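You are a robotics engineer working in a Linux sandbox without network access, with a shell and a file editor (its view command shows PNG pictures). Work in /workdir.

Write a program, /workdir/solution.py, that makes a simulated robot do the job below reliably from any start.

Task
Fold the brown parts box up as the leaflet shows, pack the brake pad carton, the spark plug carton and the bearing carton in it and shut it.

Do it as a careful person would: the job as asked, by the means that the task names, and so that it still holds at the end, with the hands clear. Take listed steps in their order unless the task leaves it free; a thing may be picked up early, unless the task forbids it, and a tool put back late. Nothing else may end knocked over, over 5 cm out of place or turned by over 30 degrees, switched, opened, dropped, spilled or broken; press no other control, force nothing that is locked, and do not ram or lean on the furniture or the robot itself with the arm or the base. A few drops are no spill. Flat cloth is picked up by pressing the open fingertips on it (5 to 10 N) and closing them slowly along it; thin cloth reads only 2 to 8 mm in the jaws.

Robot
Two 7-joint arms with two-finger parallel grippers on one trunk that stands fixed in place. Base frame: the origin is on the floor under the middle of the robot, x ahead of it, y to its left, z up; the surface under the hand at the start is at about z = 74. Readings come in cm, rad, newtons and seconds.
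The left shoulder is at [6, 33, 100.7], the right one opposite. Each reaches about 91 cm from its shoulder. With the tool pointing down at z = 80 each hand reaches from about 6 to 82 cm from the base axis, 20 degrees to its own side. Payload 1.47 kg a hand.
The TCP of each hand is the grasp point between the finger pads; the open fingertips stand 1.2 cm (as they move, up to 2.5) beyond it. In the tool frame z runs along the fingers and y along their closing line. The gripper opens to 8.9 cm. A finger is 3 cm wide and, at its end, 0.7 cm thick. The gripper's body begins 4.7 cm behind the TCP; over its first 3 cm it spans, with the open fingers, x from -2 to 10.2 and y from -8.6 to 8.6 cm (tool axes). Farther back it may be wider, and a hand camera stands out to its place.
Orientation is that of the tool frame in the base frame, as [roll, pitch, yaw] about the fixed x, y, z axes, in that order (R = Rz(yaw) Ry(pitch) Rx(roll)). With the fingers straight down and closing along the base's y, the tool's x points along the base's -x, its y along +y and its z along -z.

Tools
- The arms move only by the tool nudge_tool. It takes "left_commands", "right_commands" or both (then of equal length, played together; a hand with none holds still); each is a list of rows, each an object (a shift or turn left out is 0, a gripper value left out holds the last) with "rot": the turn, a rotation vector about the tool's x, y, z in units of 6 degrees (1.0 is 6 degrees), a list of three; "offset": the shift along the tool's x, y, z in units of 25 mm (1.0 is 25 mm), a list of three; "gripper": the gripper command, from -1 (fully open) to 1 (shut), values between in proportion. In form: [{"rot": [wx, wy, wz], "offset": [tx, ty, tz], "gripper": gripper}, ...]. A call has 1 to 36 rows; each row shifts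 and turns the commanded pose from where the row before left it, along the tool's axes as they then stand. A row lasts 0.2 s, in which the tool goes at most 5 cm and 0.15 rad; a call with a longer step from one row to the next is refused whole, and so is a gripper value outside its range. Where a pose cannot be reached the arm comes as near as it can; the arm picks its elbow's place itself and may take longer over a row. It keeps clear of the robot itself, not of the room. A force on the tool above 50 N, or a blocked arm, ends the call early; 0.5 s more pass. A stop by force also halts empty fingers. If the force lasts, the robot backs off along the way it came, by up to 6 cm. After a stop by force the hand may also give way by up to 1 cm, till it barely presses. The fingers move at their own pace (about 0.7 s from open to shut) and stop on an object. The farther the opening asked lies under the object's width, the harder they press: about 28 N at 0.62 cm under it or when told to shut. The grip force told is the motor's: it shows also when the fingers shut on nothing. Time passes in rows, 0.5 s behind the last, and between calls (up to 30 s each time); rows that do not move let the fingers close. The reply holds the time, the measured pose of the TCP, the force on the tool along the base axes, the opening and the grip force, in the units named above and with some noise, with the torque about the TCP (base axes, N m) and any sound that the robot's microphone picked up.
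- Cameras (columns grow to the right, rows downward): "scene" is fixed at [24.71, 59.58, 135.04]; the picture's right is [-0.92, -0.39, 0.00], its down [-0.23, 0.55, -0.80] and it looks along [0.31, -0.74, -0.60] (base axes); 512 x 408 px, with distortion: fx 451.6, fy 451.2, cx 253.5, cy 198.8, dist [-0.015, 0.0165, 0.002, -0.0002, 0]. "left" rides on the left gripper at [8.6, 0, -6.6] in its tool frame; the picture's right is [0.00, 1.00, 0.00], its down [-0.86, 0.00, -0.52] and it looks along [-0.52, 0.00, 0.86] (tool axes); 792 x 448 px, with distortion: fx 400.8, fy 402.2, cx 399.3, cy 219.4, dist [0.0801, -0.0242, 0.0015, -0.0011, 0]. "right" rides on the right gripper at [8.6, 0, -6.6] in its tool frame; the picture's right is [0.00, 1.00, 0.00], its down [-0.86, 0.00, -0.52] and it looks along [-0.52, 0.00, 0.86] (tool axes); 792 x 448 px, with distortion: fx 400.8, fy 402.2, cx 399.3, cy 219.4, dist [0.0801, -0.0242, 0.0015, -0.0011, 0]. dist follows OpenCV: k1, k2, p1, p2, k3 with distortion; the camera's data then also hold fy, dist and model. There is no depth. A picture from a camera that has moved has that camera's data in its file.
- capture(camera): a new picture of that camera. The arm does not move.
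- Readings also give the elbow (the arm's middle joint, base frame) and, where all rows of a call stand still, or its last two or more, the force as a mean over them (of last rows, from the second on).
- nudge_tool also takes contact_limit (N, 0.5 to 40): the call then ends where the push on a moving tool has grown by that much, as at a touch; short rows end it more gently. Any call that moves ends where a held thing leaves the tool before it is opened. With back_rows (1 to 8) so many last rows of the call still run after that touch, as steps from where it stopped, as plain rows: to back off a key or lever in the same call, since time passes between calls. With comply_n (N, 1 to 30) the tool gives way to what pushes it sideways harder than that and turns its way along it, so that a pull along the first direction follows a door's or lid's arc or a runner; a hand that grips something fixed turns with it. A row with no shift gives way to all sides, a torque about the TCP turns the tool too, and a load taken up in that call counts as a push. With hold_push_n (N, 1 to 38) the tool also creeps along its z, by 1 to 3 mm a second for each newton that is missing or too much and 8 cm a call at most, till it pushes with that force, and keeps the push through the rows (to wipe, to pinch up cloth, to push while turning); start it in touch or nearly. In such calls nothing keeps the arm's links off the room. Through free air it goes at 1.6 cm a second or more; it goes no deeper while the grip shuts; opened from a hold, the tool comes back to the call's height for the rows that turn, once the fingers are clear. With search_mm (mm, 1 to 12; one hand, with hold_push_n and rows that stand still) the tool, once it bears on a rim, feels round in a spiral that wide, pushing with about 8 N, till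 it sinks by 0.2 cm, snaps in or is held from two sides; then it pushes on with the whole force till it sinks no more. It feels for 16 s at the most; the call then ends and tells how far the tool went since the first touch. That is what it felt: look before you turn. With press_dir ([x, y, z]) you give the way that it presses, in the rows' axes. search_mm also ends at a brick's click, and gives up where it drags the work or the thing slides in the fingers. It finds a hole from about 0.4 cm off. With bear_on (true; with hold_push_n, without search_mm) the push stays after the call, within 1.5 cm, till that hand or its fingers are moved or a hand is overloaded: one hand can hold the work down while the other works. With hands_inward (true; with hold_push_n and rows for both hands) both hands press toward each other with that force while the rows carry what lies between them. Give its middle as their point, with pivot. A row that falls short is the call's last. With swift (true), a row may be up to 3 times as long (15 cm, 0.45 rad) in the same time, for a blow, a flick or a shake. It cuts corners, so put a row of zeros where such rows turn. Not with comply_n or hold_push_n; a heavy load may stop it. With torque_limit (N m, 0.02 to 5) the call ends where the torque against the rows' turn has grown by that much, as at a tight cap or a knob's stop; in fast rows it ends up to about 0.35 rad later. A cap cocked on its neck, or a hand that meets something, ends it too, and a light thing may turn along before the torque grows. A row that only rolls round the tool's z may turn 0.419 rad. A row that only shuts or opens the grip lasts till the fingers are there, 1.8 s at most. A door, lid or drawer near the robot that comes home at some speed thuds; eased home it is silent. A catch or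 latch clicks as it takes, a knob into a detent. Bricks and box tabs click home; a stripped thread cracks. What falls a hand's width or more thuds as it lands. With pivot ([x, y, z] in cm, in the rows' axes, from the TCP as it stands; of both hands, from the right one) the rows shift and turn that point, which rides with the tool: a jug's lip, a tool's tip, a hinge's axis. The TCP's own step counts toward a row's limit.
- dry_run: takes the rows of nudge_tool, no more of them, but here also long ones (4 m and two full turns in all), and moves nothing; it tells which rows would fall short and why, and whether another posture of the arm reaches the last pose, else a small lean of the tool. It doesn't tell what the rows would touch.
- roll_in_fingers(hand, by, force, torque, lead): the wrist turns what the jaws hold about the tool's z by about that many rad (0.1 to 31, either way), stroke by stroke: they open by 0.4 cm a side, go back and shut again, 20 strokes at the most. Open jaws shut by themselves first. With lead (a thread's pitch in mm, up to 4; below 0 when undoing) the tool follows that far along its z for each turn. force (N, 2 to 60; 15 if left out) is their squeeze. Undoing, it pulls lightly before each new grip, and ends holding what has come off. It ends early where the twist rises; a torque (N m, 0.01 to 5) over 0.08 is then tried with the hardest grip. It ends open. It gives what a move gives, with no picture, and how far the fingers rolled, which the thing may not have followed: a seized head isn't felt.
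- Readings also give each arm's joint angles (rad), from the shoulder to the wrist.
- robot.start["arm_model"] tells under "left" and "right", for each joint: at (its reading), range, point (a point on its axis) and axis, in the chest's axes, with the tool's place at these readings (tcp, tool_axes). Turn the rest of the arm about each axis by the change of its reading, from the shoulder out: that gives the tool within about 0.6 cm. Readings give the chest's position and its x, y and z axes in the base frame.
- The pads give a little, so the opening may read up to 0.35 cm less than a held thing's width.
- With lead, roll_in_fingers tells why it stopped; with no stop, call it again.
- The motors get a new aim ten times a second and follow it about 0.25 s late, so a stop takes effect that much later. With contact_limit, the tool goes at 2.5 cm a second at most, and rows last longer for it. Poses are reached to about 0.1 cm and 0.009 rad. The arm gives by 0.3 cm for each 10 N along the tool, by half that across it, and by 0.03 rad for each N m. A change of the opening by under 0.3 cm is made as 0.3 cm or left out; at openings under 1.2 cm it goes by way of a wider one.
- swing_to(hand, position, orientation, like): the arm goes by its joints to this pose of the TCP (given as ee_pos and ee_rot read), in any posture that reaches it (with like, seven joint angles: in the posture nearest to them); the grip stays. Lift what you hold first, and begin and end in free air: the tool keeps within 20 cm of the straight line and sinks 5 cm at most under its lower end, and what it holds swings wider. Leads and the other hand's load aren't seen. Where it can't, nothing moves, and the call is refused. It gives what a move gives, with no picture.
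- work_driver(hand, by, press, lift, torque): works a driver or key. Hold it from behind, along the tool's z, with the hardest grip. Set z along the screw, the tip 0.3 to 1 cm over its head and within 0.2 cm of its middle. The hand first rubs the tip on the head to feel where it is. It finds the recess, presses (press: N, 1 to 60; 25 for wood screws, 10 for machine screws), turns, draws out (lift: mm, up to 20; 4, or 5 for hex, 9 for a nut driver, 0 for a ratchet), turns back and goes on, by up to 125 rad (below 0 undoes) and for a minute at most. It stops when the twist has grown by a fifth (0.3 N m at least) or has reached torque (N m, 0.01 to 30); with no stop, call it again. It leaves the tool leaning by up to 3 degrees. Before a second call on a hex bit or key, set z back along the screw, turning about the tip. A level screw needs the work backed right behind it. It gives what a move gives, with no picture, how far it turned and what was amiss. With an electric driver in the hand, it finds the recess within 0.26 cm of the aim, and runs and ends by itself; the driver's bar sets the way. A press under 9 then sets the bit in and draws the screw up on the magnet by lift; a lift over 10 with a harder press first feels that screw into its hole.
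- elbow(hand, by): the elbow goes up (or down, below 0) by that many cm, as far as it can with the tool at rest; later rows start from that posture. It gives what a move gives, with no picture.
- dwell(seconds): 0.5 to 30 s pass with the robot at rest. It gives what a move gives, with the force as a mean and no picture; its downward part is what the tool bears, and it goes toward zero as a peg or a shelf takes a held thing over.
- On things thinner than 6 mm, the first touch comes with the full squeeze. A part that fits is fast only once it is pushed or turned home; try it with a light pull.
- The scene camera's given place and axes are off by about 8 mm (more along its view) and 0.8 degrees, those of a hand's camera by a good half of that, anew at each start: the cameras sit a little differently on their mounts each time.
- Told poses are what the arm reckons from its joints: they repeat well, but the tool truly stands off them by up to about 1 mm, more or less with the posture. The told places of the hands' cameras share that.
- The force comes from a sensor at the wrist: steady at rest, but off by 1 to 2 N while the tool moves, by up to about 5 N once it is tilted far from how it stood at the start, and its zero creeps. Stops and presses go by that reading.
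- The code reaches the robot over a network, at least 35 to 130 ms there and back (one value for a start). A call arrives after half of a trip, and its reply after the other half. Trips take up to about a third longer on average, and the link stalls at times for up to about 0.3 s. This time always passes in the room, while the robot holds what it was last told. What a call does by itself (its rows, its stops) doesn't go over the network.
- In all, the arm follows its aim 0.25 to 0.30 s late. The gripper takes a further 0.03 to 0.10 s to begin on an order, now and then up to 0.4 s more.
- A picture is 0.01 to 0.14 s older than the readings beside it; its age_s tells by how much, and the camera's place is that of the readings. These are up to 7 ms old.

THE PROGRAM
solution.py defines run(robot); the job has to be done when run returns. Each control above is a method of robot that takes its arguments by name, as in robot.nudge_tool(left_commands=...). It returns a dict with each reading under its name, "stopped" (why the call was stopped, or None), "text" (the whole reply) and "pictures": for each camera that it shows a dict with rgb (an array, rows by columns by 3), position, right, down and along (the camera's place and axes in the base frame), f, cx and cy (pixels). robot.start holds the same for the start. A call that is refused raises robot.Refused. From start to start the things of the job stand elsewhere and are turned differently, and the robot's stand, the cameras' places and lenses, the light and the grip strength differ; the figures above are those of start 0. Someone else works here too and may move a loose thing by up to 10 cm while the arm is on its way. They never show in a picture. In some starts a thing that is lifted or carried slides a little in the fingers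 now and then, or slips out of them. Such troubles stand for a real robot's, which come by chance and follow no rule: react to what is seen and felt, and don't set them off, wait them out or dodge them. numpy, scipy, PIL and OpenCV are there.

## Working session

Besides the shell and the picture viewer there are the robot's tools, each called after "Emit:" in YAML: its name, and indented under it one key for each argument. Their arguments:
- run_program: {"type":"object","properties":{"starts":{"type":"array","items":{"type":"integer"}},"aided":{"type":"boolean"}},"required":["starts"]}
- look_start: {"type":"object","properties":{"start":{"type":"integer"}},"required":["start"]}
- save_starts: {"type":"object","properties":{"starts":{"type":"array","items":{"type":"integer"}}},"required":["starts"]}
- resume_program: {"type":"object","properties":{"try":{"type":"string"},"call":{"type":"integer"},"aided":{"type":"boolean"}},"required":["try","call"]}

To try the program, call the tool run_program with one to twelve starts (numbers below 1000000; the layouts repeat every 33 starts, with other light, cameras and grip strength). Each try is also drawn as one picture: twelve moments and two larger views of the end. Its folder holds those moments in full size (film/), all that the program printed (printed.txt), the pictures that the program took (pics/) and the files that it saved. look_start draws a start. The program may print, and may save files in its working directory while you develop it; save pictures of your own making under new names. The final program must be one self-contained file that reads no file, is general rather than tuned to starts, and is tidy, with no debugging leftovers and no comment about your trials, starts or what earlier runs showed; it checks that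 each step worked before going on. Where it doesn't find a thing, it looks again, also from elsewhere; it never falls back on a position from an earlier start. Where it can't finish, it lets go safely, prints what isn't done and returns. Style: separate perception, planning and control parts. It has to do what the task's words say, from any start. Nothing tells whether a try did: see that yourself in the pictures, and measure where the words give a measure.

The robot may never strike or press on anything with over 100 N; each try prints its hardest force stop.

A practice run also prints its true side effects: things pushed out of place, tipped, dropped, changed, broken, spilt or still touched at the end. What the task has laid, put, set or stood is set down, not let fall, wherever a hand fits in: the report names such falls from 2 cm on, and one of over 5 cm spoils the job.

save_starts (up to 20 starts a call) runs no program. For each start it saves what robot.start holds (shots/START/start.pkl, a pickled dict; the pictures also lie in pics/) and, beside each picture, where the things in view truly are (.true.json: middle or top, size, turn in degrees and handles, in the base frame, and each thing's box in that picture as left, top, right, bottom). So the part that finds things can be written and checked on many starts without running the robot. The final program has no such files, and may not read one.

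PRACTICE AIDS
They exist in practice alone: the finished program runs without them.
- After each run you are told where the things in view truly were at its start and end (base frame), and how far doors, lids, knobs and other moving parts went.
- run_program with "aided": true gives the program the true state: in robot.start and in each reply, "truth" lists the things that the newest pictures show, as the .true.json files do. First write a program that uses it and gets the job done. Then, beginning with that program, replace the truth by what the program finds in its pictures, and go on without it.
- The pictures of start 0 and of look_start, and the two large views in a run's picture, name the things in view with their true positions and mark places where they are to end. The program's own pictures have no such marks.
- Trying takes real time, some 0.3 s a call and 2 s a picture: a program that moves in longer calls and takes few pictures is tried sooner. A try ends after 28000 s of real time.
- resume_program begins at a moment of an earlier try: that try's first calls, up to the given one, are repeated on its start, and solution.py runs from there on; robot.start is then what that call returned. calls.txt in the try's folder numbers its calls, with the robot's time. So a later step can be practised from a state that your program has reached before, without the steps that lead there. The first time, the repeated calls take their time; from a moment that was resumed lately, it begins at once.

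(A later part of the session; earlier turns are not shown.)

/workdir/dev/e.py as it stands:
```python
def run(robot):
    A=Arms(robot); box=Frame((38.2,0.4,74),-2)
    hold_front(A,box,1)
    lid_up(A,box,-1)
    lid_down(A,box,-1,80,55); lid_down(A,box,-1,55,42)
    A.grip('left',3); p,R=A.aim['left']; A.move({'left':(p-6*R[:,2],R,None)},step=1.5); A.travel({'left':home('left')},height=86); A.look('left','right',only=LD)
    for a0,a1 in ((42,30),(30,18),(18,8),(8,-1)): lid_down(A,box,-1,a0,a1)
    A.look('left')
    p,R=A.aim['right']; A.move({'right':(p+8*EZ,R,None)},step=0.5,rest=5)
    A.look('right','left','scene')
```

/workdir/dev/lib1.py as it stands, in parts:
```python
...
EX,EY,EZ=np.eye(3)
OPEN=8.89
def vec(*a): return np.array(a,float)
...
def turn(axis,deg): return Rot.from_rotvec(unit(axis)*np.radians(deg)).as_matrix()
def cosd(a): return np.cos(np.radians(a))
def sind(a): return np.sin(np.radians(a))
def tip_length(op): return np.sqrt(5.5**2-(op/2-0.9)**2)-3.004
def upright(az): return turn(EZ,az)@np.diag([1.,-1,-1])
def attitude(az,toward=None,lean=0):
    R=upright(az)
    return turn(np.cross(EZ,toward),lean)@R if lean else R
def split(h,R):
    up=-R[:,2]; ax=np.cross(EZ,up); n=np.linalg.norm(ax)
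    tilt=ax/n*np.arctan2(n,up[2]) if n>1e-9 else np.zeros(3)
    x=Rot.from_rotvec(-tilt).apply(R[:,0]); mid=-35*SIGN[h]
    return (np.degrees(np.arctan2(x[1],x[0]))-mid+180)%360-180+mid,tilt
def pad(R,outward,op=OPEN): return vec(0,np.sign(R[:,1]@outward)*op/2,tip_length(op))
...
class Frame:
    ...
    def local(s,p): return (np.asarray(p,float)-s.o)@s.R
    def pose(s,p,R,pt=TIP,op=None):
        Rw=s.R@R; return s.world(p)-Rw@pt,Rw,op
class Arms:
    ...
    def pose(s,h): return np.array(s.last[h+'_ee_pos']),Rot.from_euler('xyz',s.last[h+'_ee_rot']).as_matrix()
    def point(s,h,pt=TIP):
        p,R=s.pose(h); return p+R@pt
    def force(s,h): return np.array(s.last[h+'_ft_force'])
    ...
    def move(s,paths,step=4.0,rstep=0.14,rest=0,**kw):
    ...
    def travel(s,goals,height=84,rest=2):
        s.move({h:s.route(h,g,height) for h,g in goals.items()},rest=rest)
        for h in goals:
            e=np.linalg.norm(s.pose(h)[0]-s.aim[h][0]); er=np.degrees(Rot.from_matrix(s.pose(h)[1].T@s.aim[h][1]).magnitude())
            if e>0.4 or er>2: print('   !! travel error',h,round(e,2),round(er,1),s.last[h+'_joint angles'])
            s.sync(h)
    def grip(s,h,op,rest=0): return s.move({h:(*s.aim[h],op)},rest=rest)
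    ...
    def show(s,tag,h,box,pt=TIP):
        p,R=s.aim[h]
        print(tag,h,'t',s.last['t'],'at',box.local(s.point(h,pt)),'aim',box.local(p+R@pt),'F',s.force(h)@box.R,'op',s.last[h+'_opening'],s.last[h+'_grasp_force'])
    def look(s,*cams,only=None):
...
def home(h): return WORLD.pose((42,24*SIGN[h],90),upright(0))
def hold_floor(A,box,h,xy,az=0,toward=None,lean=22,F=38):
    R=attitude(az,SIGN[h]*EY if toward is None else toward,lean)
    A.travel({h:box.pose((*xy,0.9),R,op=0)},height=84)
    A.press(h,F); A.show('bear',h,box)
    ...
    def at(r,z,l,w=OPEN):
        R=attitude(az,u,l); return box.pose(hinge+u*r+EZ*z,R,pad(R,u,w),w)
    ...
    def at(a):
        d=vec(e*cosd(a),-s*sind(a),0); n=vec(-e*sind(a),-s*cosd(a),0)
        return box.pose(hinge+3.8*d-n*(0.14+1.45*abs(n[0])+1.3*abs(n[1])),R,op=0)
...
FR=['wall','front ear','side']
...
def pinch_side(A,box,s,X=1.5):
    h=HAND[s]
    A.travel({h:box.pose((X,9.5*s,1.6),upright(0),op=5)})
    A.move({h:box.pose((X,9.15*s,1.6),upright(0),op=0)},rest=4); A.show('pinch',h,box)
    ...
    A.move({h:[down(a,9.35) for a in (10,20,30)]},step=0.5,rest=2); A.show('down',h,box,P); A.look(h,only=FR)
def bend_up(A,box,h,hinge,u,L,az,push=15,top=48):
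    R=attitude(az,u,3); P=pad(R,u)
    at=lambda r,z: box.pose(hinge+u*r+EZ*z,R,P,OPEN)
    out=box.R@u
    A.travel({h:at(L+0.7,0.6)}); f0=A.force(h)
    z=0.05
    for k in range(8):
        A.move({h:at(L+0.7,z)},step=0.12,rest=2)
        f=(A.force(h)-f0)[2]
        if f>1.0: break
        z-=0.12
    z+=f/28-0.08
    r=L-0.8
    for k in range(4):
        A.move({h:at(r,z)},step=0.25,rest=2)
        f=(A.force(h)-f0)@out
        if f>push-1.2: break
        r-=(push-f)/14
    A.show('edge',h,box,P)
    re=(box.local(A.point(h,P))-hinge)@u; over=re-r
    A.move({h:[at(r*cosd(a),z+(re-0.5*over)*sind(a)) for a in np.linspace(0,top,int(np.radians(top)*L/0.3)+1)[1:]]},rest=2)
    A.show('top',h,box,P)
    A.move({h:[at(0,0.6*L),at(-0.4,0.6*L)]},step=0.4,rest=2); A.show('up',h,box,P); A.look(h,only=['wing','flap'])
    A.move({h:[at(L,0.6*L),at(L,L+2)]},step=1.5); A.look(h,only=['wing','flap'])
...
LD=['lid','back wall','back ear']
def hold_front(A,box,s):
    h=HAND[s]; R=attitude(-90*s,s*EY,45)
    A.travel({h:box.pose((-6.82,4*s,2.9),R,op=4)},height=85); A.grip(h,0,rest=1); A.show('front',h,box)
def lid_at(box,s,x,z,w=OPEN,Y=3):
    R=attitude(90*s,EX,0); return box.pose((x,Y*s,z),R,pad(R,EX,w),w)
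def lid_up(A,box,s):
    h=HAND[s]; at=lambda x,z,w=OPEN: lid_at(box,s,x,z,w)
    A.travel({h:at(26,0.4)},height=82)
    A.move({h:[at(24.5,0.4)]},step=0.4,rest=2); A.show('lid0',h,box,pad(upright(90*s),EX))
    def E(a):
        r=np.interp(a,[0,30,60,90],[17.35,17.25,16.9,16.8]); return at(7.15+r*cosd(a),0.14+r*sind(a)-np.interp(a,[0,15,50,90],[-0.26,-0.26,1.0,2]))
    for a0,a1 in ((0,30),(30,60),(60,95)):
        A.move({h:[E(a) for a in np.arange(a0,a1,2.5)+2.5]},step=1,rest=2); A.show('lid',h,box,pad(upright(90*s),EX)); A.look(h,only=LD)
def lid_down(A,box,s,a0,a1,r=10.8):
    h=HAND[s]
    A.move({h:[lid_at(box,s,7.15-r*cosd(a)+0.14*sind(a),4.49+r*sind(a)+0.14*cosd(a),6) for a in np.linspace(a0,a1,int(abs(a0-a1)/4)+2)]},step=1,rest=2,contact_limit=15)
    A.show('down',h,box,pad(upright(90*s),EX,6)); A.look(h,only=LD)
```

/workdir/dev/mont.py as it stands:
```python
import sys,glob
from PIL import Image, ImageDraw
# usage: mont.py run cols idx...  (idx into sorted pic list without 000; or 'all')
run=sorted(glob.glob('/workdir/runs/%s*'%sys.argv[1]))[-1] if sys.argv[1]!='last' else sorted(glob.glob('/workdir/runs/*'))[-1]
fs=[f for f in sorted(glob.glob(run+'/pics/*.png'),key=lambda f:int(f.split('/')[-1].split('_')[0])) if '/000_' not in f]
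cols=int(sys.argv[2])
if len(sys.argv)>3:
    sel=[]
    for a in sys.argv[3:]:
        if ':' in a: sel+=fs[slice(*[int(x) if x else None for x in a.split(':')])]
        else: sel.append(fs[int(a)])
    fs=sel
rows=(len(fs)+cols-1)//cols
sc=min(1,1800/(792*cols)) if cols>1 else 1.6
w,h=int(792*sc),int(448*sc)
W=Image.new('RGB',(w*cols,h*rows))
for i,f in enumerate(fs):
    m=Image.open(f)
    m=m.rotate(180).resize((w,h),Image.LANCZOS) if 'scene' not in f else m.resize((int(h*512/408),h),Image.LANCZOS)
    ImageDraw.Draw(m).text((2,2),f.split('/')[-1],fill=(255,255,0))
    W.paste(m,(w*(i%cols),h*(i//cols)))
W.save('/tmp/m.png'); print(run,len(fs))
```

Emit:
resume_program:
  try: "022_start12"
  call: 209
  aided: true

```text
start 12: the program ran to its end; ended at 458 s after 32 calls; force stops 0; side effects: none; picture: runs/023_start12/film.png
truly, at the start (base frame, cm): brown parts box middle [48.0, -3.3, 74.1], turned -92.0 degrees; brake pad carton middle [39.2, -27.3, 75.3], turned -164.0 degrees; brown parts box inside top [48.2, -3.3, 74.3], turned -92.0 degrees; spark plug carton middle [40.3, 28.3, 75.2], turned -103.0 degrees; bearing carton middle [48.7, 30.6, 75.0], turned -104.0 degrees; brown parts box right side middle [47.6, -14.6, 74.1], turned to 0.0 degrees (shut 90.0, open 0.0); brown parts box left side middle [48.5, 8.0, 74.1], turned to 0.0 degrees (shut 90.0, open 0.0); brown parts box left front ear middle [39.0, 8.4, 74.1], turned to -0.0 degrees (shut 90.0, open 0.0); brown parts box right front ear middle [38.0, -14.2, 74.1], turned to -0.0 degrees (shut 90.0, open 0.0); brown parts box front wall middle [38.7, -2.9, 74.1], turned to -0.0 degrees (shut 90.0, open 0.0); brown parts box wall top middle [36.2, -2.8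, 74.1], turned to -0.0 degrees (shut 90.0, open 0.0); brown parts box right back ear middle [56.8, -15.0, 74.1], turned to 0.0 degrees (shut 90.0, open 0.0); brown parts box left back ear middle [57.8, 7.6, 74.1], turned to 0.0 degrees (shut 90.0, open 0.0); brown parts box inner wall middle [33.8, -2.7, 74.1], turned to 0.0 degrees (shut 90.0, open 0.0); brown parts box back wall middle [57.3, -3.7, 74.1], turned to -0.0 degrees (shut 90.0, open 0.0); brown parts box right lid wing middle [66.0, -14.4, 74.1], turned to 0.0 degrees (shut 90.0, open 0.0)
truly, at the end (base frame, cm): brown parts box middle [38.1, 0.4, 74.2], turned -92.0 degrees; brake pad carton middle [39.2, -27.3, 75.3], turned -164.0 degrees; brown parts box inside top [38.3, 0.4, 74.3], turned -92.0 degrees; spark plug carton middle [40.3, 28.3, 75.2], turned -103.0 degrees; bearing carton middle [48.7, 30.6, 75.0], turned -104.0 degrees; brown parts box wall top middle [31.3, 0.6, 78.5], turned to 81.6 degrees (shut 90.0, open 0.0); brown parts box inner wall middle [31.7, 0.6, 76.4], turned to 97.3 degrees (shut 90.0, open 0.0); brown parts box front wall middle [30.9, 0.7, 76.3], turned to 89.4 degrees (shut 90.0, open 0.0); brown parts box right front ear middle [31.1, -5.8, 76.4], turned to 89.5 degrees (shut 90.0, open 0.0); brown parts box right side middle [37.8, -8.8, 76.3], turned to 88.6 degrees (shut 90.0, open 0.0); brown parts box left side middle [38.4, 9.6, 76.3], turned to 88.7 degrees (shut 90.0, open 0.0); brown parts box right back ear middle [45.4, -6.7, 76.3], turned to 73.6 degrees (shut 90.0, open 0.0); brown parts box left back ear middle [45.8, 7.0, 76.3], turned to 74.8 degrees (shut 90.0, open 0.0); brown parts box back wall middle [47.4, 0.1, 74.1], turned to -0.0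 degrees (shut 90.0, open 0.0); brown parts box left lid wing middle [56.8, 8.6, 75.8], turned to 86.6 degrees (shut 90.0, open 0.0); brown parts box right lid wing middle [56.2, -9.0, 75.8], turned to 87.5 degrees (shut 90.0, open 0.0)
truly, parts that move: brown parts box right side turns from 90 (shut) to 0 (open) degrees: 0 at the start, 0 to 88.7 on the way, 88.6 at the end; brown parts box left side turns from 90 (shut) to 0 (open) degrees: 0 at the start, 0 to 88.7 on the way, 88.7 at the end; brown parts box left front ear turns from 90 (shut) to 0 (open) degrees: -0 at the start, -0 to -0 on the way, -0 at the end; brown parts box right front ear turns from 90 (shut) to 0 (open) degrees: -0 at the start, -0 to 89.6 on the way, 89.5 at the end; brown parts box front wall turns from 90 (shut) to 0 (open) degrees: -0 at the start, -0 to 89.8 on the way, 89.4 at the end; brown parts box wall top turns from 90 (shut) to 0 (open) degrees: -0 at the start, -0 to 81.6 on the way, 81.6 at the end; brown parts box right back ear turns from 90 (shut) to 0 (open) degrees: 0 at the start, 0 to 73.6 on the way, 73.6 at the end; brown parts box left back ear turns from 90 (shut) to 0 (open) degrees: 0 at the start, 0 to 74.9 on the way, 74.8 at the end
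front left t 412.1 at [-6.93  4.04  2.86] aim [-6.93  4.05  2.84] F [0.36 1.01 0.  ] op 0.96 28.0
lid0 right t 417.8 at [24.65 -3.09  0.4 ] aim [24.5 -3.   0.4] F [ 2.24 -1.02  0.7 ] op 8.88 0.4
lid right t 421.3 at [22.13 -2.99  8.48] aim [22.09 -3.    8.48] F [-0.19 -0.31 -0.1 ] op 8.88 0.0
   look {Rlid wing: 87.5, lid flap: 93.7, Rback ear: 73.6, Llid wing: 86.6, Lback ear: 74.8}
lid right t 424.9 at [15.66 -2.95 13.51] aim [15.6  -3.   13.53] F [-0.29 -0.31  0.2 ] op 8.88 0.0
   look {Rback ear: 73.6, Lback ear: 74.8, Rlid wing: 87.5, lid flap: 93.7, Llid wing: 86.6}
lid right t 428.9 at [ 5.74 -2.96 14.89] aim [ 5.69 -3.   14.88] F [-0.2  -0.11  0.2 ] op 8.88 0.0
   look {Lback ear: 74.8, Rback ear: 73.6, Rlid wing: 87.5}
down right t 432.7 at [ 1.19 -2.94 13.47] aim [ 1.07 -3.   13.42] F [-0.29 -0.31  0.3 ] op 6.0 0.0
   look {Lback ear: 74.8, Rback ear: 73.6, Rlid wing: 87.5, Llid wing: 86.6}
down right t 435.1 at [-0.8  -2.96 11.87] aim [-0.78 -3.   11.82] F [-0.4  -0.01  0.1 ] op 6.0 0.0
   look {Lback ear: 74.8, Rback ear: 73.6, Llid wing: 86.6, Rlid wing: 87.5}
   look {Rback ear: 73.6, Lback ear: 74.8, Rlid wing: 87.5}
down right t 445.2 at [-2.1  -3.02 10.1 ] aim [-2.13 -3.   10.01] F [-0.29 -0.21  0.  ] op 6.0 0.1
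   look {Rback ear: 73.6, Lback ear: 74.8, Rlid wing: 87.5}
down right t 447.6 at [-3.1  -3.01  8.05] aim [-3.08 -3.    7.96] F [-0.1 -0.1  0.3] op 6.0 0.1
   look {Rback ear: 73.6, Lback ear: 74.8, Rlid wing: 87.5}
down right t 449.8 at [-3.54 -3.    6.22] aim [-3.53 -3.    6.13] F [-0.3  -0.01  0.2 ] op 6.0 0.0
   look {Rback ear: 73.6, Lback ear: 74.8, Rlid wing: 87.5}
down right t 452.0 at [-3.65 -3.02  4.5 ] aim [-3.65 -3.    4.44] F [-0.19 -0.21  0.3 ] op 6.0 0.1
   look {Lback ear: 74.8, Rlid wing: 87.5, Llid wing: 86.6}
   look {BOX: ([38.1, 0.4, 74.2], -92.0, 0), wall top: 81.6, inner wall: 97.3, front wall: 89.4, Rfront ear: 89.5, Rside: 88.6, Lside: 88.7, Lback ear: 74.8, Rlid wing: 87.5, Llid wing: 86.6}
   look {BOX: ([38.1, 0.4, 74.2], -92.0, 0), wall top: 81.6, inner wall: 97.3, front wall: 89.4, Rfront ear: 89.5, Rside: 88.6, Lside: 88.7, Rback ear: 73.6, Lback ear: 74.8, Llid wing: 86.6, Rlid wing: 87.5}
```

```bash
cd /workdir; grep -n "" runs/023_start12/calls.txt | sed -n '209,216p'; python - <<'EOF'
s=open('dev/lib1.py').read()
a=s.index('def lid_up'); b=s.index('def lid_down')
s=s[:a]+'''def lid_up(A,box,s):
    h=HAND[s]; at=lambda x,z,w=OPEN: lid_at(box,s,x,z,w)
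    def flap(a,w=None):
        R=turn(EY,-a); return box.pose(vec(7.15,3*s,0.14)+R@vec(17.6,0,1.2),R@upright(90*s),op=w)
    A.travel({h:flap(0,4)},height=82); A.grip(h,0,rest=1); A.show('flap',h,box)
    A.move({h:[flap(a) for a in np.arange(4,61,4)]},rest=2); A.show('flap',h,box); A.look(h,only=LD)
    A.move({h:[flap(a) for a in np.arange(56,29,-4)]},rest=2); A.grip(h,4); 
    p,R=A.aim[h]; A.move({h:(p-4*R[:,2],R,None)},step=1.5); A.look(h,only=LD)
    def E(a,pre=0):
        r=17.3-pre; return at(7.15+r*cosd(a),0.14+r*sind(a)-2.5)
    A.travel({h:E(25,-1.5)},height=94)
    for a0,a1 in ((25,60),(60,95)):
        A.move({h:[E(a,0.3) for a in np.arange(a0,a1,2.5)+2.5]},step=1,rest=2); A.show('lid',h,box,pad(upright(90*s),EX)); A.look(h,only=LD)
'''+s[b:]
open('dev/lib1.py','w').write(s)
s=open('dev/e.py').read().replace("    hold_front(A,box,1)\n","")
open('dev/e.py','w').write(s)
EOF
cat dev/lib1.py dev/e.py > solution.py
```

```text
209:209 405.5 s capture
210:210 410.6 s nudge_tool
211:211 412.1 s nudge_tool
212:212 415.9 s nudge_tool
213:213 417.8 s nudge_tool
214:214 421.3 s nudge_tool
215:215 421.4 s capture
216:216 424.9 s nudge_tool
```

Emit:
resume_program:
  try: "023_start12"
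  call: 211
  aided: true

```text
start 12: the program ran to its end; ended at 467 s after 35 calls; force stops 0; side effects: none; picture: runs/024_start12/film.png
truly, at the start (base frame, cm): brown parts box middle [48.0, -3.3, 74.1], turned -92.0 degrees; brake pad carton middle [39.2, -27.3, 75.3], turned -164.0 degrees; brown parts box inside top [48.2, -3.3, 74.3], turned -92.0 degrees; spark plug carton middle [40.3, 28.3, 75.2], turned -103.0 degrees; bearing carton middle [48.7, 30.6, 75.0], turned -104.0 degrees; brown parts box right side middle [47.6, -14.6, 74.1], turned to 0.0 degrees (shut 90.0, open 0.0); brown parts box left side middle [48.5, 8.0, 74.1], turned to 0.0 degrees (shut 90.0, open 0.0); brown parts box left front ear middle [39.0, 8.4, 74.1], turned to -0.0 degrees (shut 90.0, open 0.0); brown parts box right front ear middle [38.0, -14.2, 74.1], turned to -0.0 degrees (shut 90.0, open 0.0); brown parts box front wall middle [38.7, -2.9, 74.1], turned to -0.0 degrees (shut 90.0, open 0.0); brown parts box wall top middle [36.2, -2.8, 74.1], turned to -0.0 degrees (shut 90.0, open 0.0); brown parts box right back ear middle [56.8, -15.0, 74.1], turned to 0.0 degrees (shut 90.0, open 0.0); brown parts box left back ear middle [57.8, 7.6, 74.1], turned to 0.0 degrees (shut 90.0, open 0.0); brown parts box inner wall middle [33.8, -2.7, 74.1], turned to 0.0 degrees (shut 90.0, open 0.0); brown parts box back wall middle [57.3, -3.7, 74.1], turned to -0.0 degrees (shut 90.0, open 0.0); brown parts box right lid wing middle [66.0, -14.4, 74.1], turned to 0.0 degrees (shut 90.0, open 0.0)
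truly, at the end (base frame, cm): brown parts box middle [38.1, 0.4, 74.1], turned -92.0 degrees; brake pad carton middle [39.2, -27.3, 75.3], turned -164.0 degrees; brown parts box inside top [38.3, 0.4, 74.3], turned -92.0 degrees; spark plug carton middle [40.3, 28.3, 75.2], turned -103.0 degrees; bearing carton middle [48.7, 30.6, 75.0], turned -104.0 degrees; brown parts box wall top middle [31.3, 0.6, 78.5], turned to 81.6 degrees (shut 90.0, open 0.0); brown parts box inner wall middle [31.7, 0.6, 76.4], turned to 97.3 degrees (shut 90.0, open 0.0); brown parts box front wall middle [30.9, 0.7, 76.3], turned to 89.4 degrees (shut 90.0, open 0.0); brown parts box right front ear middle [31.1, -5.8, 76.4], turned to 89.5 degrees (shut 90.0, open 0.0); brown parts box right side middle [37.8, -8.8, 76.3], turned to 88.7 degrees (shut 90.0, open 0.0); brown parts box left side middle [38.4, 9.6, 76.3], turned to 88.7 degrees (shut 90.0, open 0.0); brown parts box right back ear middle [45.4, -6.7, 76.3], turned to 74.1 degrees (shut 90.0, open 0.0); brown parts box left back ear middle [45.8, 7.0, 76.3], turned to 74.9 degrees (shut 90.0, open 0.0); brown parts box back wall middle [47.5, 0.1, 74.2], turned to 0.6 degrees (shut 90.0, open 0.0); brown parts box left lid wing middle [55.8, 8.6, 78.2], turned to 86.6 degrees (shut 90.0, open 0.0); brown parts box right lid wing middle [55.2, -9.0, 78.2], turned to 87.5 degrees (shut 90.0, open 0.0)
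truly, parts that move: brown parts box right side turns from 90 (shut) to 0 (open) degrees: 0 at the start, 0 to 88.7 on the way, 88.7 at the end; brown parts box left side turns from 90 (shut) to 0 (open) degrees: 0 at the start, 0 to 88.8 on the way, 88.7 at the end; brown parts box left front ear turns from 90 (shut) to 0 (open) degrees: -0 at the start, -0 to -0 on the way, -0 at the end; brown parts box right front ear turns from 90 (shut) to 0 (open) degrees: -0 at the start, -0 to 89.6 on the way, 89.5 at the end; brown parts box front wall turns from 90 (shut) to 0 (open) degrees: -0 at the start, -0 to 90.6 on the way, 89.4 at the end; brown parts box wall top turns from 90 (shut) to 0 (open) degrees: -0 at the start, -0 to 81.6 on the way, 81.6 at the end; brown parts box right back ear turns from 90 (shut) to 0 (open) degrees: 0 at the start, 0 to 74.3 on the way, 74.1 at the end; brown parts box left back ear turns from 90 (shut) to 0 (open) degrees: 0 at the start, 0 to 75 on the way, 74.9 at the end
flap right t 417.4 at [24.73 -3.12  1.35] aim [24.74 -3.11  1.35] F [-0.89 -0.33  0.2 ] op 0.32 24.8
flap right t 421.5 at [14.87 -3.03 15.9 ] aim [14.91 -3.   15.98] F [-1.91  0.23 -5.7 ] op 0.32 25.2
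   look {lid flap: 79.8, lid: 50.3, Rlid wing: 87.5, Llid wing: 86.6, Lback ear: 74.9, back wall: 15.3}
   look {lid flap: 84.6, Rlid wing: 87.5, lid: 18.0, Lback ear: 75.0, Llid wing: 86.6}
lid right t 434.2 at [15.64 -2.99 12.33] aim [15.65 -3.   12.36] F [-0.3  -0.11  0.  ] op 8.88 0.0
   look {Rback ear: 74.1, Rlid wing: 87.5, lid: 20.6, lid flap: 93.9, Lback ear: 75.0, Llid wing: 86.6}
lid right t 438.2 at [ 5.7  -2.98 14.64] aim [ 5.67 -3.   14.58] F [-0.5  -0.12  0.  ] op 8.88 0.1
   look {Lback ear: 75.0, Rback ear: 74.1, Rlid wing: 87.5, lid: 20.6}
down right t 442.1 at [ 1.08 -2.97 13.45] aim [ 1.07 -3.   13.42] F [-0.4  -0.11  0.  ] op 5.96 0.1
   look {Lback ear: 74.9, Rback ear: 74.1, Rlid wing: 87.5, lid: 20.6}
down right t 444.4 at [-0.81 -2.97 11.91] aim [-0.78 -3.   11.82] F [-0.3  -0.11  0.3 ] op 5.96 0.1
   look {Lback ear: 74.9, Rback ear: 74.1, Rlid wing: 87.5, Llid wing: 86.6}
   look {Rback ear: 74.1, Lback ear: 74.9, Rlid wing: 87.5, lid: 20.5}
down right t 454.6 at [-2.11 -2.97 10.08] aim [-2.13 -3.   10.01] F [-0.29 -0.21  0.3 ] op 5.96 0.0
   look {Rback ear: 74.1, Lback ear: 74.9, lid: 20.5, Llid wing: 86.6}
down right t 456.9 at [-3.14 -2.99  7.98] aim [-3.08 -3.    7.96] F [-0.5  -0.02  0.3 ] op 5.96 0.0
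   look {Rback ear: 74.1, Lback ear: 74.9, lid: 20.5, Llid wing: 86.6}
down right t 459.3 at [-3.52 -3.05  6.17] aim [-3.53 -3.    6.13] F [-0.49 -0.42  0.  ] op 5.96 0.0
   look {Rback ear: 74.1, Lback ear: 74.9, lid: 20.5, Llid wing: 86.6}
down right t 461.4 at [-3.62 -2.98  4.43] aim [-3.65 -3.    4.44] F [-0.39 -0.31  0.1 ] op 5.96 0.1
   look {Lback ear: 74.9, lid: 20.5, Llid wing: 86.6, lid flap: 93.8}
   look {BOX: ([38.1, 0.4, 74.1], -92.0, 0), wall top: 81.6, inner wall: 97.3, front wall: 89.4, Rfront ear: 89.5, Rside: 88.7, Lside: 88.7, Lback ear: 74.9, lid: 20.5, Llid wing: 86.6, lid flap: 93.8}
   look {BOX: ([38.1, 0.4, 74.1], -92.0, 0), wall top: 81.6, inner wall: 97.3, front wall: 89.4, Rfront ear: 89.5, Rside: 88.7, Lside: 88.7, Rback ear: 74.1, Lback ear: 74.9, Llid wing: 86.6, lid: 20.5, Rlid wing: 87.5}
```

```bash
cd /workdir; tail -1 runs/024_start12/calls.txt; python - <<'EOF'
s=open('dev/lib1.py').read()
a=s.index('def lid_up'); b=s.index('def lid_down')
s=s[:a]+'''def clamp_ear(A,box,s,e,a0=-30,shut=0,w=5.0):
    h=HAND[s]; hinge=vec(6.83*e,9.2*s,2.2); R=upright(0); P=pad(R,-s*EY,w)
    def at(a):
        d=vec(e*cosd(a),-s*sind(a),0); n=vec(-e*sind(a),-s*cosd(a),0)
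        return box.pose(hinge+3.6*d-n*(0.14+1.45*abs(n[0])+1.3*max(0,-s*n[1])),R,P,w)
    A.travel({h:at(a0)},height=83.5)
    A.move({h:[at(a) for a in np.arange(a0+15,136,15)]},step=1.2,rest=2); A.look(h,only=['ear','side'])
    A.move({h:[box.pose((2.6*e,(9.3-x/2)*s,2.2),R,vec(0,0,tip_length(x)),x) for x in (3.2,2.4,1.6)]+[box.pose((2.6*e,8.85*s,2.2),R,op=shut)]},step=0.4,rest=5); A.show('clamp',h,box); A.look(h,only=['ear','side'])
    A.move({h:[box.pose((2.6*e,8.5*s,2.2),R,op=2.5),box.pose((2.6*e,8.5*s,6),R)]},step=0.8,rest=2); A.look(h,only=['ear','side'])
def lid_up(A,box,s,L0=0):
    h=HAND[s]; at=lambda x,z,w=OPEN: lid_at(box,s,x,z,w)
    def flap(B,a,w=None,lag=0):
        R=turn(EY,-a+lag); return box.pose(vec(7.15,3*s,0.14)+turn(EY,-B)@vec(4.35,0,0)+turn(EY,-a)@vec(13.25,0,0)+R@vec(0,0,1.2),R@upright(90*s),op=w)
    A.travel({h:flap(0,L0,4)},height=86); A.grip(h,0,rest=1); A.show('flap',h,box)
    A.move({h:[flap(45*f,L0+(45-L0)*f) for f in np.linspace(0,1,12)[1:]]},rest=2); A.show('flap',h,box); A.look(h,only=LD)
    A.move({h:[flap(45+45*f,45+40*f,lag=15*f) for f in np.linspace(0,1,12)[1:]]},rest=5); A.show('flap',h,box); A.look(h,only=LD)
    A.move({h:[flap(90-40*f,85-35*f,lag=15-15*f) for f in np.linspace(0,1,8)[1:]]},rest=2); A.grip(h,4); 
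    p,R=A.aim[h]; A.move({h:(p-4*R[:,2],R,None)},step=1.5); A.look(h,only=LD)
def lid_catch(A,box,s):
    h=HAND[s]; at=lambda x,z,w=OPEN: lid_at(box,s,x,z,w)
    def E(a,pre=0):
        r=17.5-pre; return at(7.15+r*cosd(a),0.14+r*sind(a)-2.5)
    A.travel({h:E(42,-1.5)},height=96)
    for a0,a1 in ((42,70),(70,95)):
        A.move({h:[E(a,0.3) for a in np.arange(a0,a1,2.5)+2.5]},step=1,rest=2); A.show('lid',h,box,pad(upright(90*s),EX)); A.look(h,only=LD)
'''+s[b:]
open('dev/lib1.py','w').write(s)
open('dev/e.py','w').write('''def run(robot):
    A=Arms(robot); box=Frame((38.1,0.4,74),-2)
    A.travel({'right':home('right')},height=90)
    pinch_side(A,box,1,X=-2)
    clamp_ear(A,box,-1,1,a0=45)
    pinch_side(A,box,-1,X=-2); A.grip('left',5)
    clamp_ear(A,box,1,1,a0=45)
    pinch_side(A,box,1,X=-2); A.grip('right',5)
    lid_up(A,box,-1,20.5)
    A.look('right','left','scene')
''')
EOF
cat dev/lib1.py dev/e.py > solution.py
```

```text
246 466.9 s capture
```

Emit:
resume_program:
  try: "024_start12"
  call: 243
  aided: true

```text
start 12: the program ran to its end; ended at 530 s after 36 calls; force stops 0; side effects: kitbox left side is still touched; picture: runs/025_start12/film.png
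truly, at the start (base frame, cm): brown parts box middle [48.0, -3.3, 74.1], turned -92.0 degrees; brake pad carton middle [39.2, -27.3, 75.3], turned -164.0 degrees; brown parts box inside top [48.2, -3.3, 74.3], turned -92.0 degrees; spark plug carton middle [40.3, 28.3, 75.2], turned -103.0 degrees; bearing carton middle [48.7, 30.6, 75.0], turned -104.0 degrees; brown parts box right side middle [47.6, -14.6, 74.1], turned to 0.0 degrees (shut 90.0, open 0.0); brown parts box left side middle [48.5, 8.0, 74.1], turned to 0.0 degrees (shut 90.0, open 0.0); brown parts box left front ear middle [39.0, 8.4, 74.1], turned to -0.0 degrees (shut 90.0, open 0.0); brown parts box right front ear middle [38.0, -14.2, 74.1], turned to -0.0 degrees (shut 90.0, open 0.0); brown parts box front wall middle [38.7, -2.9, 74.1], turned to -0.0 degrees (shut 90.0, open 0.0); brown parts box wall top middle [36.2, -2.8, 74.1], turned to -0.0 degrees (shut 90.0, open 0.0); brown parts box right back ear middle [56.8, -15.0, 74.1], turned to 0.0 degrees (shut 90.0, open 0.0); brown parts box left back ear middle [57.8, 7.6, 74.1], turned to 0.0 degrees (shut 90.0, open 0.0); brown parts box inner wall middle [33.8, -2.7, 74.1], turned to 0.0 degrees (shut 90.0, open 0.0); brown parts box back wall middle [57.3, -3.7, 74.1], turned to -0.0 degrees (shut 90.0, open 0.0); brown parts box right lid wing middle [66.0, -14.4, 74.1], turned to 0.0 degrees (shut 90.0, open 0.0)
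truly, at the end (base frame, cm): brown parts box middle [38.0, 0.4, 74.5], turned -92.0 degrees; brown parts box inside top [38.1, 0.4, 74.6], turned -92.0 degrees; bearing carton middle [48.7, 30.6, 75.0], turned -104.0 degrees; brown parts box left side middle [38.3, 9.6, 76.4], turned to 91.8 degrees (shut 90.0, open 0.0); brown parts box left back ear middle [44.8, 6.9, 76.4], turned to 94.3 degrees (shut 90.0, open 0.0); brown parts box inner wall middle [31.5, 0.8, 76.6], turned to 97.1 degrees (shut 90.0, open 0.0); brown parts box wall top middle [31.1, 0.8, 78.7], turned to 81.9 degrees (shut 90.0, open 0.0); brown parts box front wall middle [30.8, 0.8, 76.5], turned to 89.4 degrees (shut 90.0, open 0.0); brown parts box lid flap middle [58.9, -0.2, 85.3], turned to 86.0 degrees (shut 90.0, open 0.0); brown parts box right lid wing middle [53.4, -8.8, 81.5], turned to 87.4 degrees (shut 90.0, open 0.0); brown parts box lid middle [54.5, -0.1, 79.9], turned to 20.0 degrees (shut 90.0, open 0.0); brown parts box back wall middle [47.2, 0.1, 75.2], turned to 16.5 degrees (shut 90.0, open 0.0); brown parts box left lid wing middle [54.3, 9.5, 80.9], turned to 55.2 degrees (shut 90.0, open 0.0); brown parts box right side middle [37.6, -8.7, 76.8], turned to 89.9 degrees (shut 90.0, open 0.0); box leaflet middle [88.6, 11.3, 87.3], turned -78.0 degrees
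truly, parts that move: brown parts box right side turns from 90 (shut) to 0 (open) degrees: 0 at the start, 0 to 89.9 on the way, 89.9 at the end; brown parts box left side turns from 90 (shut) to 0 (open) degrees: 0 at the start, 0 to 91.8 on the way, 91.8 at the end; brown parts box left front ear turns from 90 (shut) to 0 (open) degrees: -0 at the start, -0 to 89.6 on the way, 89.6 at the end; brown parts box right front ear turns from 90 (shut) to 0 (open) degrees: -0 at the start, -0 to 89.5 on the way, 89.5 at the end; brown parts box front wall turns from 90 (shut) to 0 (open) degrees: -0 at the start, -0 to 90.6 on the way, 89.4 at the end; brown parts box wall top turns from 90 (shut) to 0 (open) degrees: -0 at the start, -0 to 81.9 on the way, 81.9 at the end; brown parts box right back ear turns from 90 (shut) to 0 (open) degrees: 0 at the start, 0 to 172.1 on the way, 96.1 at the end; brown parts box left back ear turns from 90 (shut) to 0 (open) degrees: 0 at the start, 0 to 172.1 on the way, 94.3 at the end
pinch left t 474.3 at [-1.99  9.16  1.56] aim [-2.    9.15  1.6 ] F [-0.02  0.5   0.1 ] op 0.28 24.7
   look {Rback ear: 134.8, Lside: 89.3, Rside: 88.7, Lback ear: 74.9}
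clamp right t 484.6 at [ 2.58 -8.81  2.28] aim [ 2.6  -8.85  2.2 ] F [ 1.13 -0.76  0.3 ] op 1.0 27.7
   look {Lside: 90.1, Rback ear: 172.1, Rside: 89.8, Lback ear: 74.9, Rfront ear: 89.5}
   look {Lside: 90.1, Rside: 89.8, Rback ear: 96.3, Lback ear: 74.9, Rfront ear: 89.5}
pinch right t 490.9 at [-2.01 -9.11  1.54] aim [-2.   -9.15  1.6 ] F [-0.39 -0.31  0.5 ] op 0.28 25.1
   look {Lback ear: 134.6, Rside: 89.6, Lside: 90.0, Rfront ear: 89.5, Rback ear: 96.3}
clamp left t 501.9 at [2.58 8.79 2.31] aim [2.6  8.85 2.2 ] F [0.68 0.62 0.  ] op 1.0 27.8
   look {Rside: 89.9, Lback ear: 172.1, Lside: 90.6, Rfront ear: 89.5, Rback ear: 96.2, Lfront ear: 89.6}
   look {Rside: 89.9, Rfront ear: 89.5, Lside: 90.6, Lback ear: 94.4, Rback ear: 96.2, Lfront ear: 89.6}
pinch left t 508.2 at [-1.97  9.11  1.62] aim [-2.    9.15  1.6 ] F [0.64 1.82 0.2 ] op 0.32 25.3
flap right t 515.6 at [23.54 -2.98  5.91] aim [23.57 -3.    5.93] F [-1.42  0.55 -0.6 ] op 0.28 25.1
flap right t 519.6 at [18.67 -2.99 13.37] aim [18.75 -3.   13.43] F [-3.34  1.08 -5.1 ] op 0.32 24.7
   look {lid flap: 81.4, lid: 34.3, Lback ear: 94.4, Rlid wing: 87.4, Llid wing: 86.5, back wall: 17.5}
flap right t 523.7 at [ 7.22 -2.99 18.1 ] aim [ 7.18 -3.   18.1 ] F [ 0.46 -1.78 -5.  ] op 0.32 25.0
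   look {lid flap: 67.8, Lback ear: 94.4, lid: 43.6, Rlid wing: 87.4, Llid wing: 26.9, back wall: 46.8}
   look {Lback ear: 94.3, lid flap: 86.0, Rlid wing: 87.4, lid: 20.0, back wall: 16.5, Rback ear: 96.1}
   look {BOX: ([38.0, 0.4, 74.5], -92.0, 2), Lside: 91.8, Lfront ear: 89.6, Lback ear: 94.3, inner wall: 97.1, wall top: 81.9, front wall: 89.4, lid flap: 86.0, Rlid wing: 87.4, lid: 20.0, back wall: 16.5, Rback ear: 96.1, Llid wing: 55.2, Rside: 89.9}
```

```bash
cd /workdir; python dev/mont.py 025 2 -6 -5 -4 -1; python - <<'EOF'
import json,glob
fs=sorted(glob.glob('/workdir/runs/025_start12/pics/*.json'),key=lambda f:int(f.split('/')[-1].split('_')[0]))
print(fs[-14:])
EOF
```

```text
/workdir/runs/025_start12 4
['/workdir/runs/025_start12/pics/301_right.json', '/workdir/runs/025_start12/pics/303_right.json', '/workdir/runs/025_start12/pics/305_right.json', '/workdir/runs/025_start12/pics/311_left.json', '/workdir/runs/025_start12/pics/314_left.json', '/workdir/runs/025_start12/pics/316_left.json', '/workdir/runs/025_start12/pics/323_right.json', '/workdir/runs/025_start12/pics/325_right.json', '/workdir/runs/025_start12/pics/330_right.json', '/workdir/runs/025_start12/pics/331_right.json', '/workdir/runs/025_start12/pics/332_left.json', '/workdir/runs/025_start12/pics/333_scene.json']
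```

View /tmp/m.png

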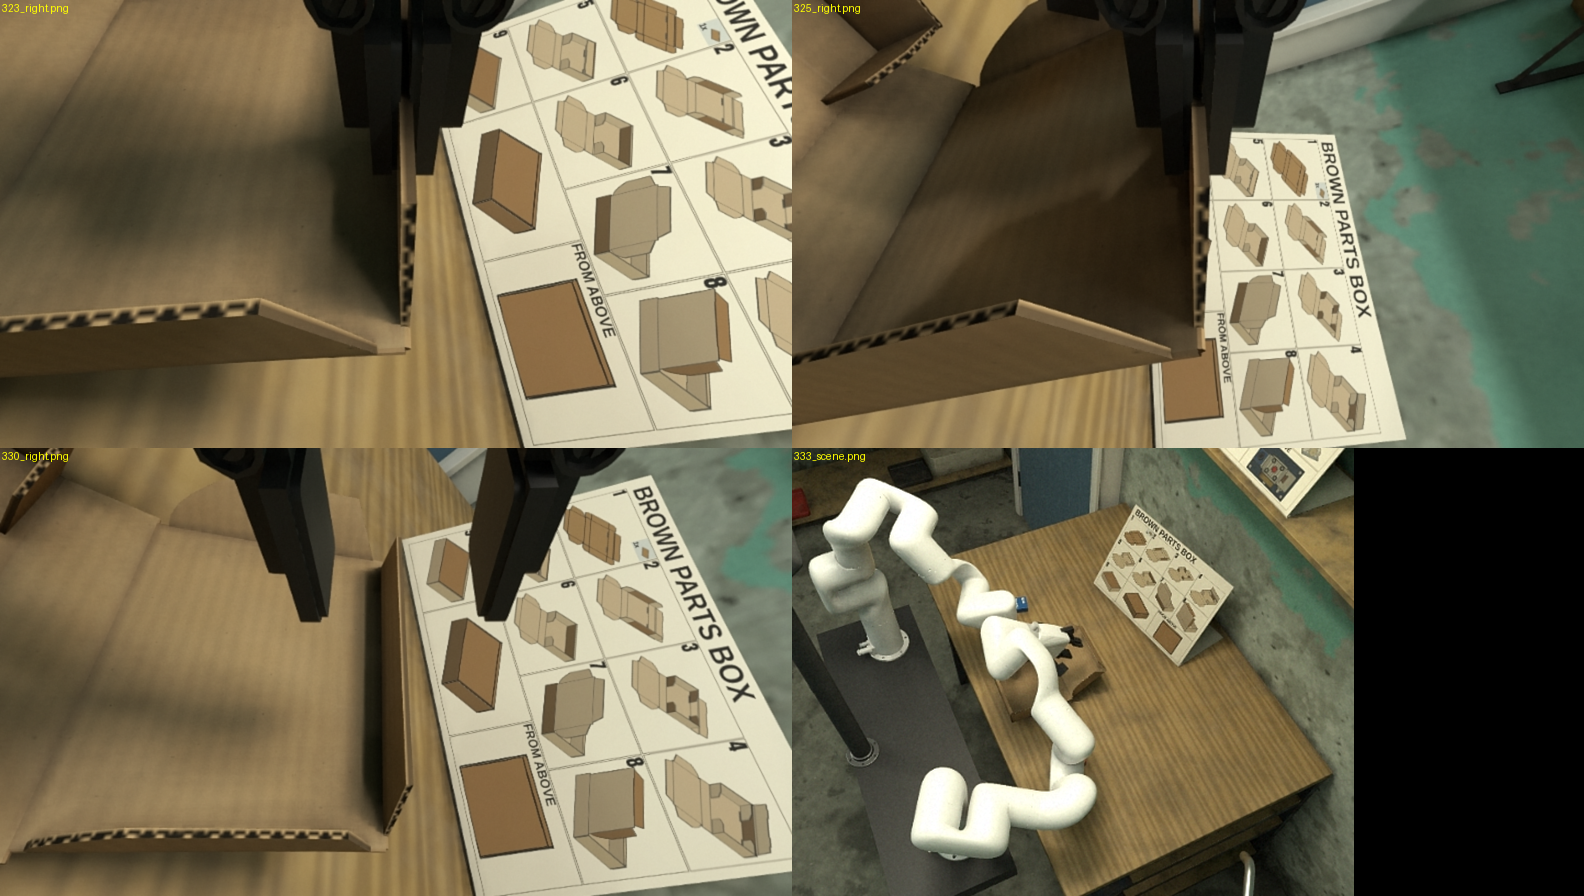

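```bash
cd /workdir; python - <<'EOF'
s=open('dev/lib1.py').read()
a=s.index('def bend_up'); b=s.index("LD=[")
s=s[:a]+'''def prise(A,box,h,hinge,u,L,az,push=15,top=55):
    R=attitude(az,u,3); P=pad(R,u)
    at=lambda r,z: box.pose(hinge+u*r+EZ*z,R,P,OPEN)
    out=box.R@u
    A.travel({h:at(L+0.7,0.6)}); f0=A.force(h)
    z=0.05
    for k in range(8):
        A.move({h:at(L+0.7,z)},step=0.12,rest=2)
        f=(A.force(h)-f0)[2]
        if f>1.0: break
        z-=0.12
    z+=f/28-0.08
    r=L-0.8*push/14
    for k in range(4):
        A.move({h:at(r,z)},step=0.25,rest=2)
        f=(A.force(h)-f0)@out
        if f>push-1.2: break
        r-=(push-f)/14
    A.show('edge',h,box,P)
    re=(box.local(A.point(h,P))-hinge)@u; over=re-r
    A.move({h:[at(re-L+L*cosd(a)-over*np.interp(a,[30,60],[1,0.8]),z+0.96*L*sind(a)) for a in np.linspace(0,top,int(np.radians(top)*L/0.3)+1)[1:]]},rest=2)
    A.show('top',h,box,P); A.look(h,only=['wing','flap','side'])
    A.move({h:[at(re*cosd(a)+0.3,z+re*sind(a)-0.2) for a in np.linspace(top-8,20,3)]+[at(L+1.2,1.5)]},step=1); A.look(h,only=['wing','flap','side'])
def curl(A,box,h,hinge,u,L,az,a0,end=185,pre=0.55,only=['wing','flap']):
    def at(r,z,l=3,w=OPEN):
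        R=attitude(az,u,l); return box.pose(hinge+u*r+EZ*z,R,pad(R,u,w),w)
    drop=0.9
    edge=lambda a,pre: at(L*cosd(a)+0.14*sind(a)-pre,0.14+L*sind(a)-drop)
    arc=lambda a: at((L-drop)*cosd(a),0.14+(L-drop)*sind(a),np.interp(a,[90,150],[3,8]),np.interp(a,[90,130],[OPEN,5]))
    A.move({h:[edge(a0,-1.2)]+[edge(a,pre) for a in np.arange(a0,85,6)]+[arc(90)]},step=0.4,rest=2); A.show('up',h,box,pad(upright(az),u)); A.look(h,only=only)
    A.move({h:[arc(a) for a in np.linspace(100,end,int((end-100)/10)+2)]},step=0.6,rest=5); A.show('flat',h,box,pad(upright(az),u,5)); A.look(h,only=only)
    A.move({h:[arc(a) for a in np.linspace(end-10,45,7)]+[at(L+0.5,L+1)]},step=1); A.look(h,only=only)
def tray_pose(box,s,a,op=None,lean=40):
    H=vec(7.15,0,0.14); Q=turn(EY,a)
    return box.pose(H+Q@(vec(-1.5,9.15*s,2.0)-H),Q@turn(EY,-lean)@upright(0),op=op)
def roll_tray(A,box,s):
    h=HAND[s]
    A.travel({h:tray_pose(box,s,0,3.5)},height=85); A.grip(h,0,rest=1); A.show('tray',h,box)
    A.move({h:[tray_pose(box,s,a) for a in np.arange(6,91,6)]},rest=5); A.show('rolled',h,box); A.look(h,HAND[-s],only=LD)
    A.move({h:[tray_pose(box,s,a) for a in np.arange(84,47,-6)]},rest=2); A.grip(h,3.5)
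    p,R=A.aim[h]; A.move({h:(p+box.R@turn(EY,48)@vec(0,0,4.5),R,None)},step=1.5); A.look(h,only=LD)
'''+s[b:]
open('dev/lib1.py','w').write(s)
open('dev/e.py','w').write('''def run(robot):
    A=Arms(robot); box=Frame((39.4,-0.2,74),0)
    A.travel({'left':box.pose((-6.65,3,5.2),upright(90),op=0)}); A.move({'left':box.pose((-6.65,3,4.2),upright(90))},step=0.25,rest=3); A.show('T','left',box); A.look('left',only=FR)
    pinch_side(A,box,1,X=-2)
    clamp_ear(A,box,-1,1,a0=45)
    pinch_side(A,box,-1,X=-2); A.grip('left',5)
    clamp_ear(A,box,1,1,a0=45)
    A.travel({'left':home('left')}); A.grip('right',5)
    hold_floor(A,box,'right',(18,-3.0),lean=20)
    roll_tray(A,box,1)
    prise(A,box,'left',vec(19.3,8.7,0),EY,3.5,0,push=17); curl(A,box,'left',vec(19.3,8.7,0),EY,3.5,0,24,pre=0.9)
    A.look('left','scene')
''')
EOF
cat dev/lib1.py dev/e.py > solution.py
```

```text
(no output)
```

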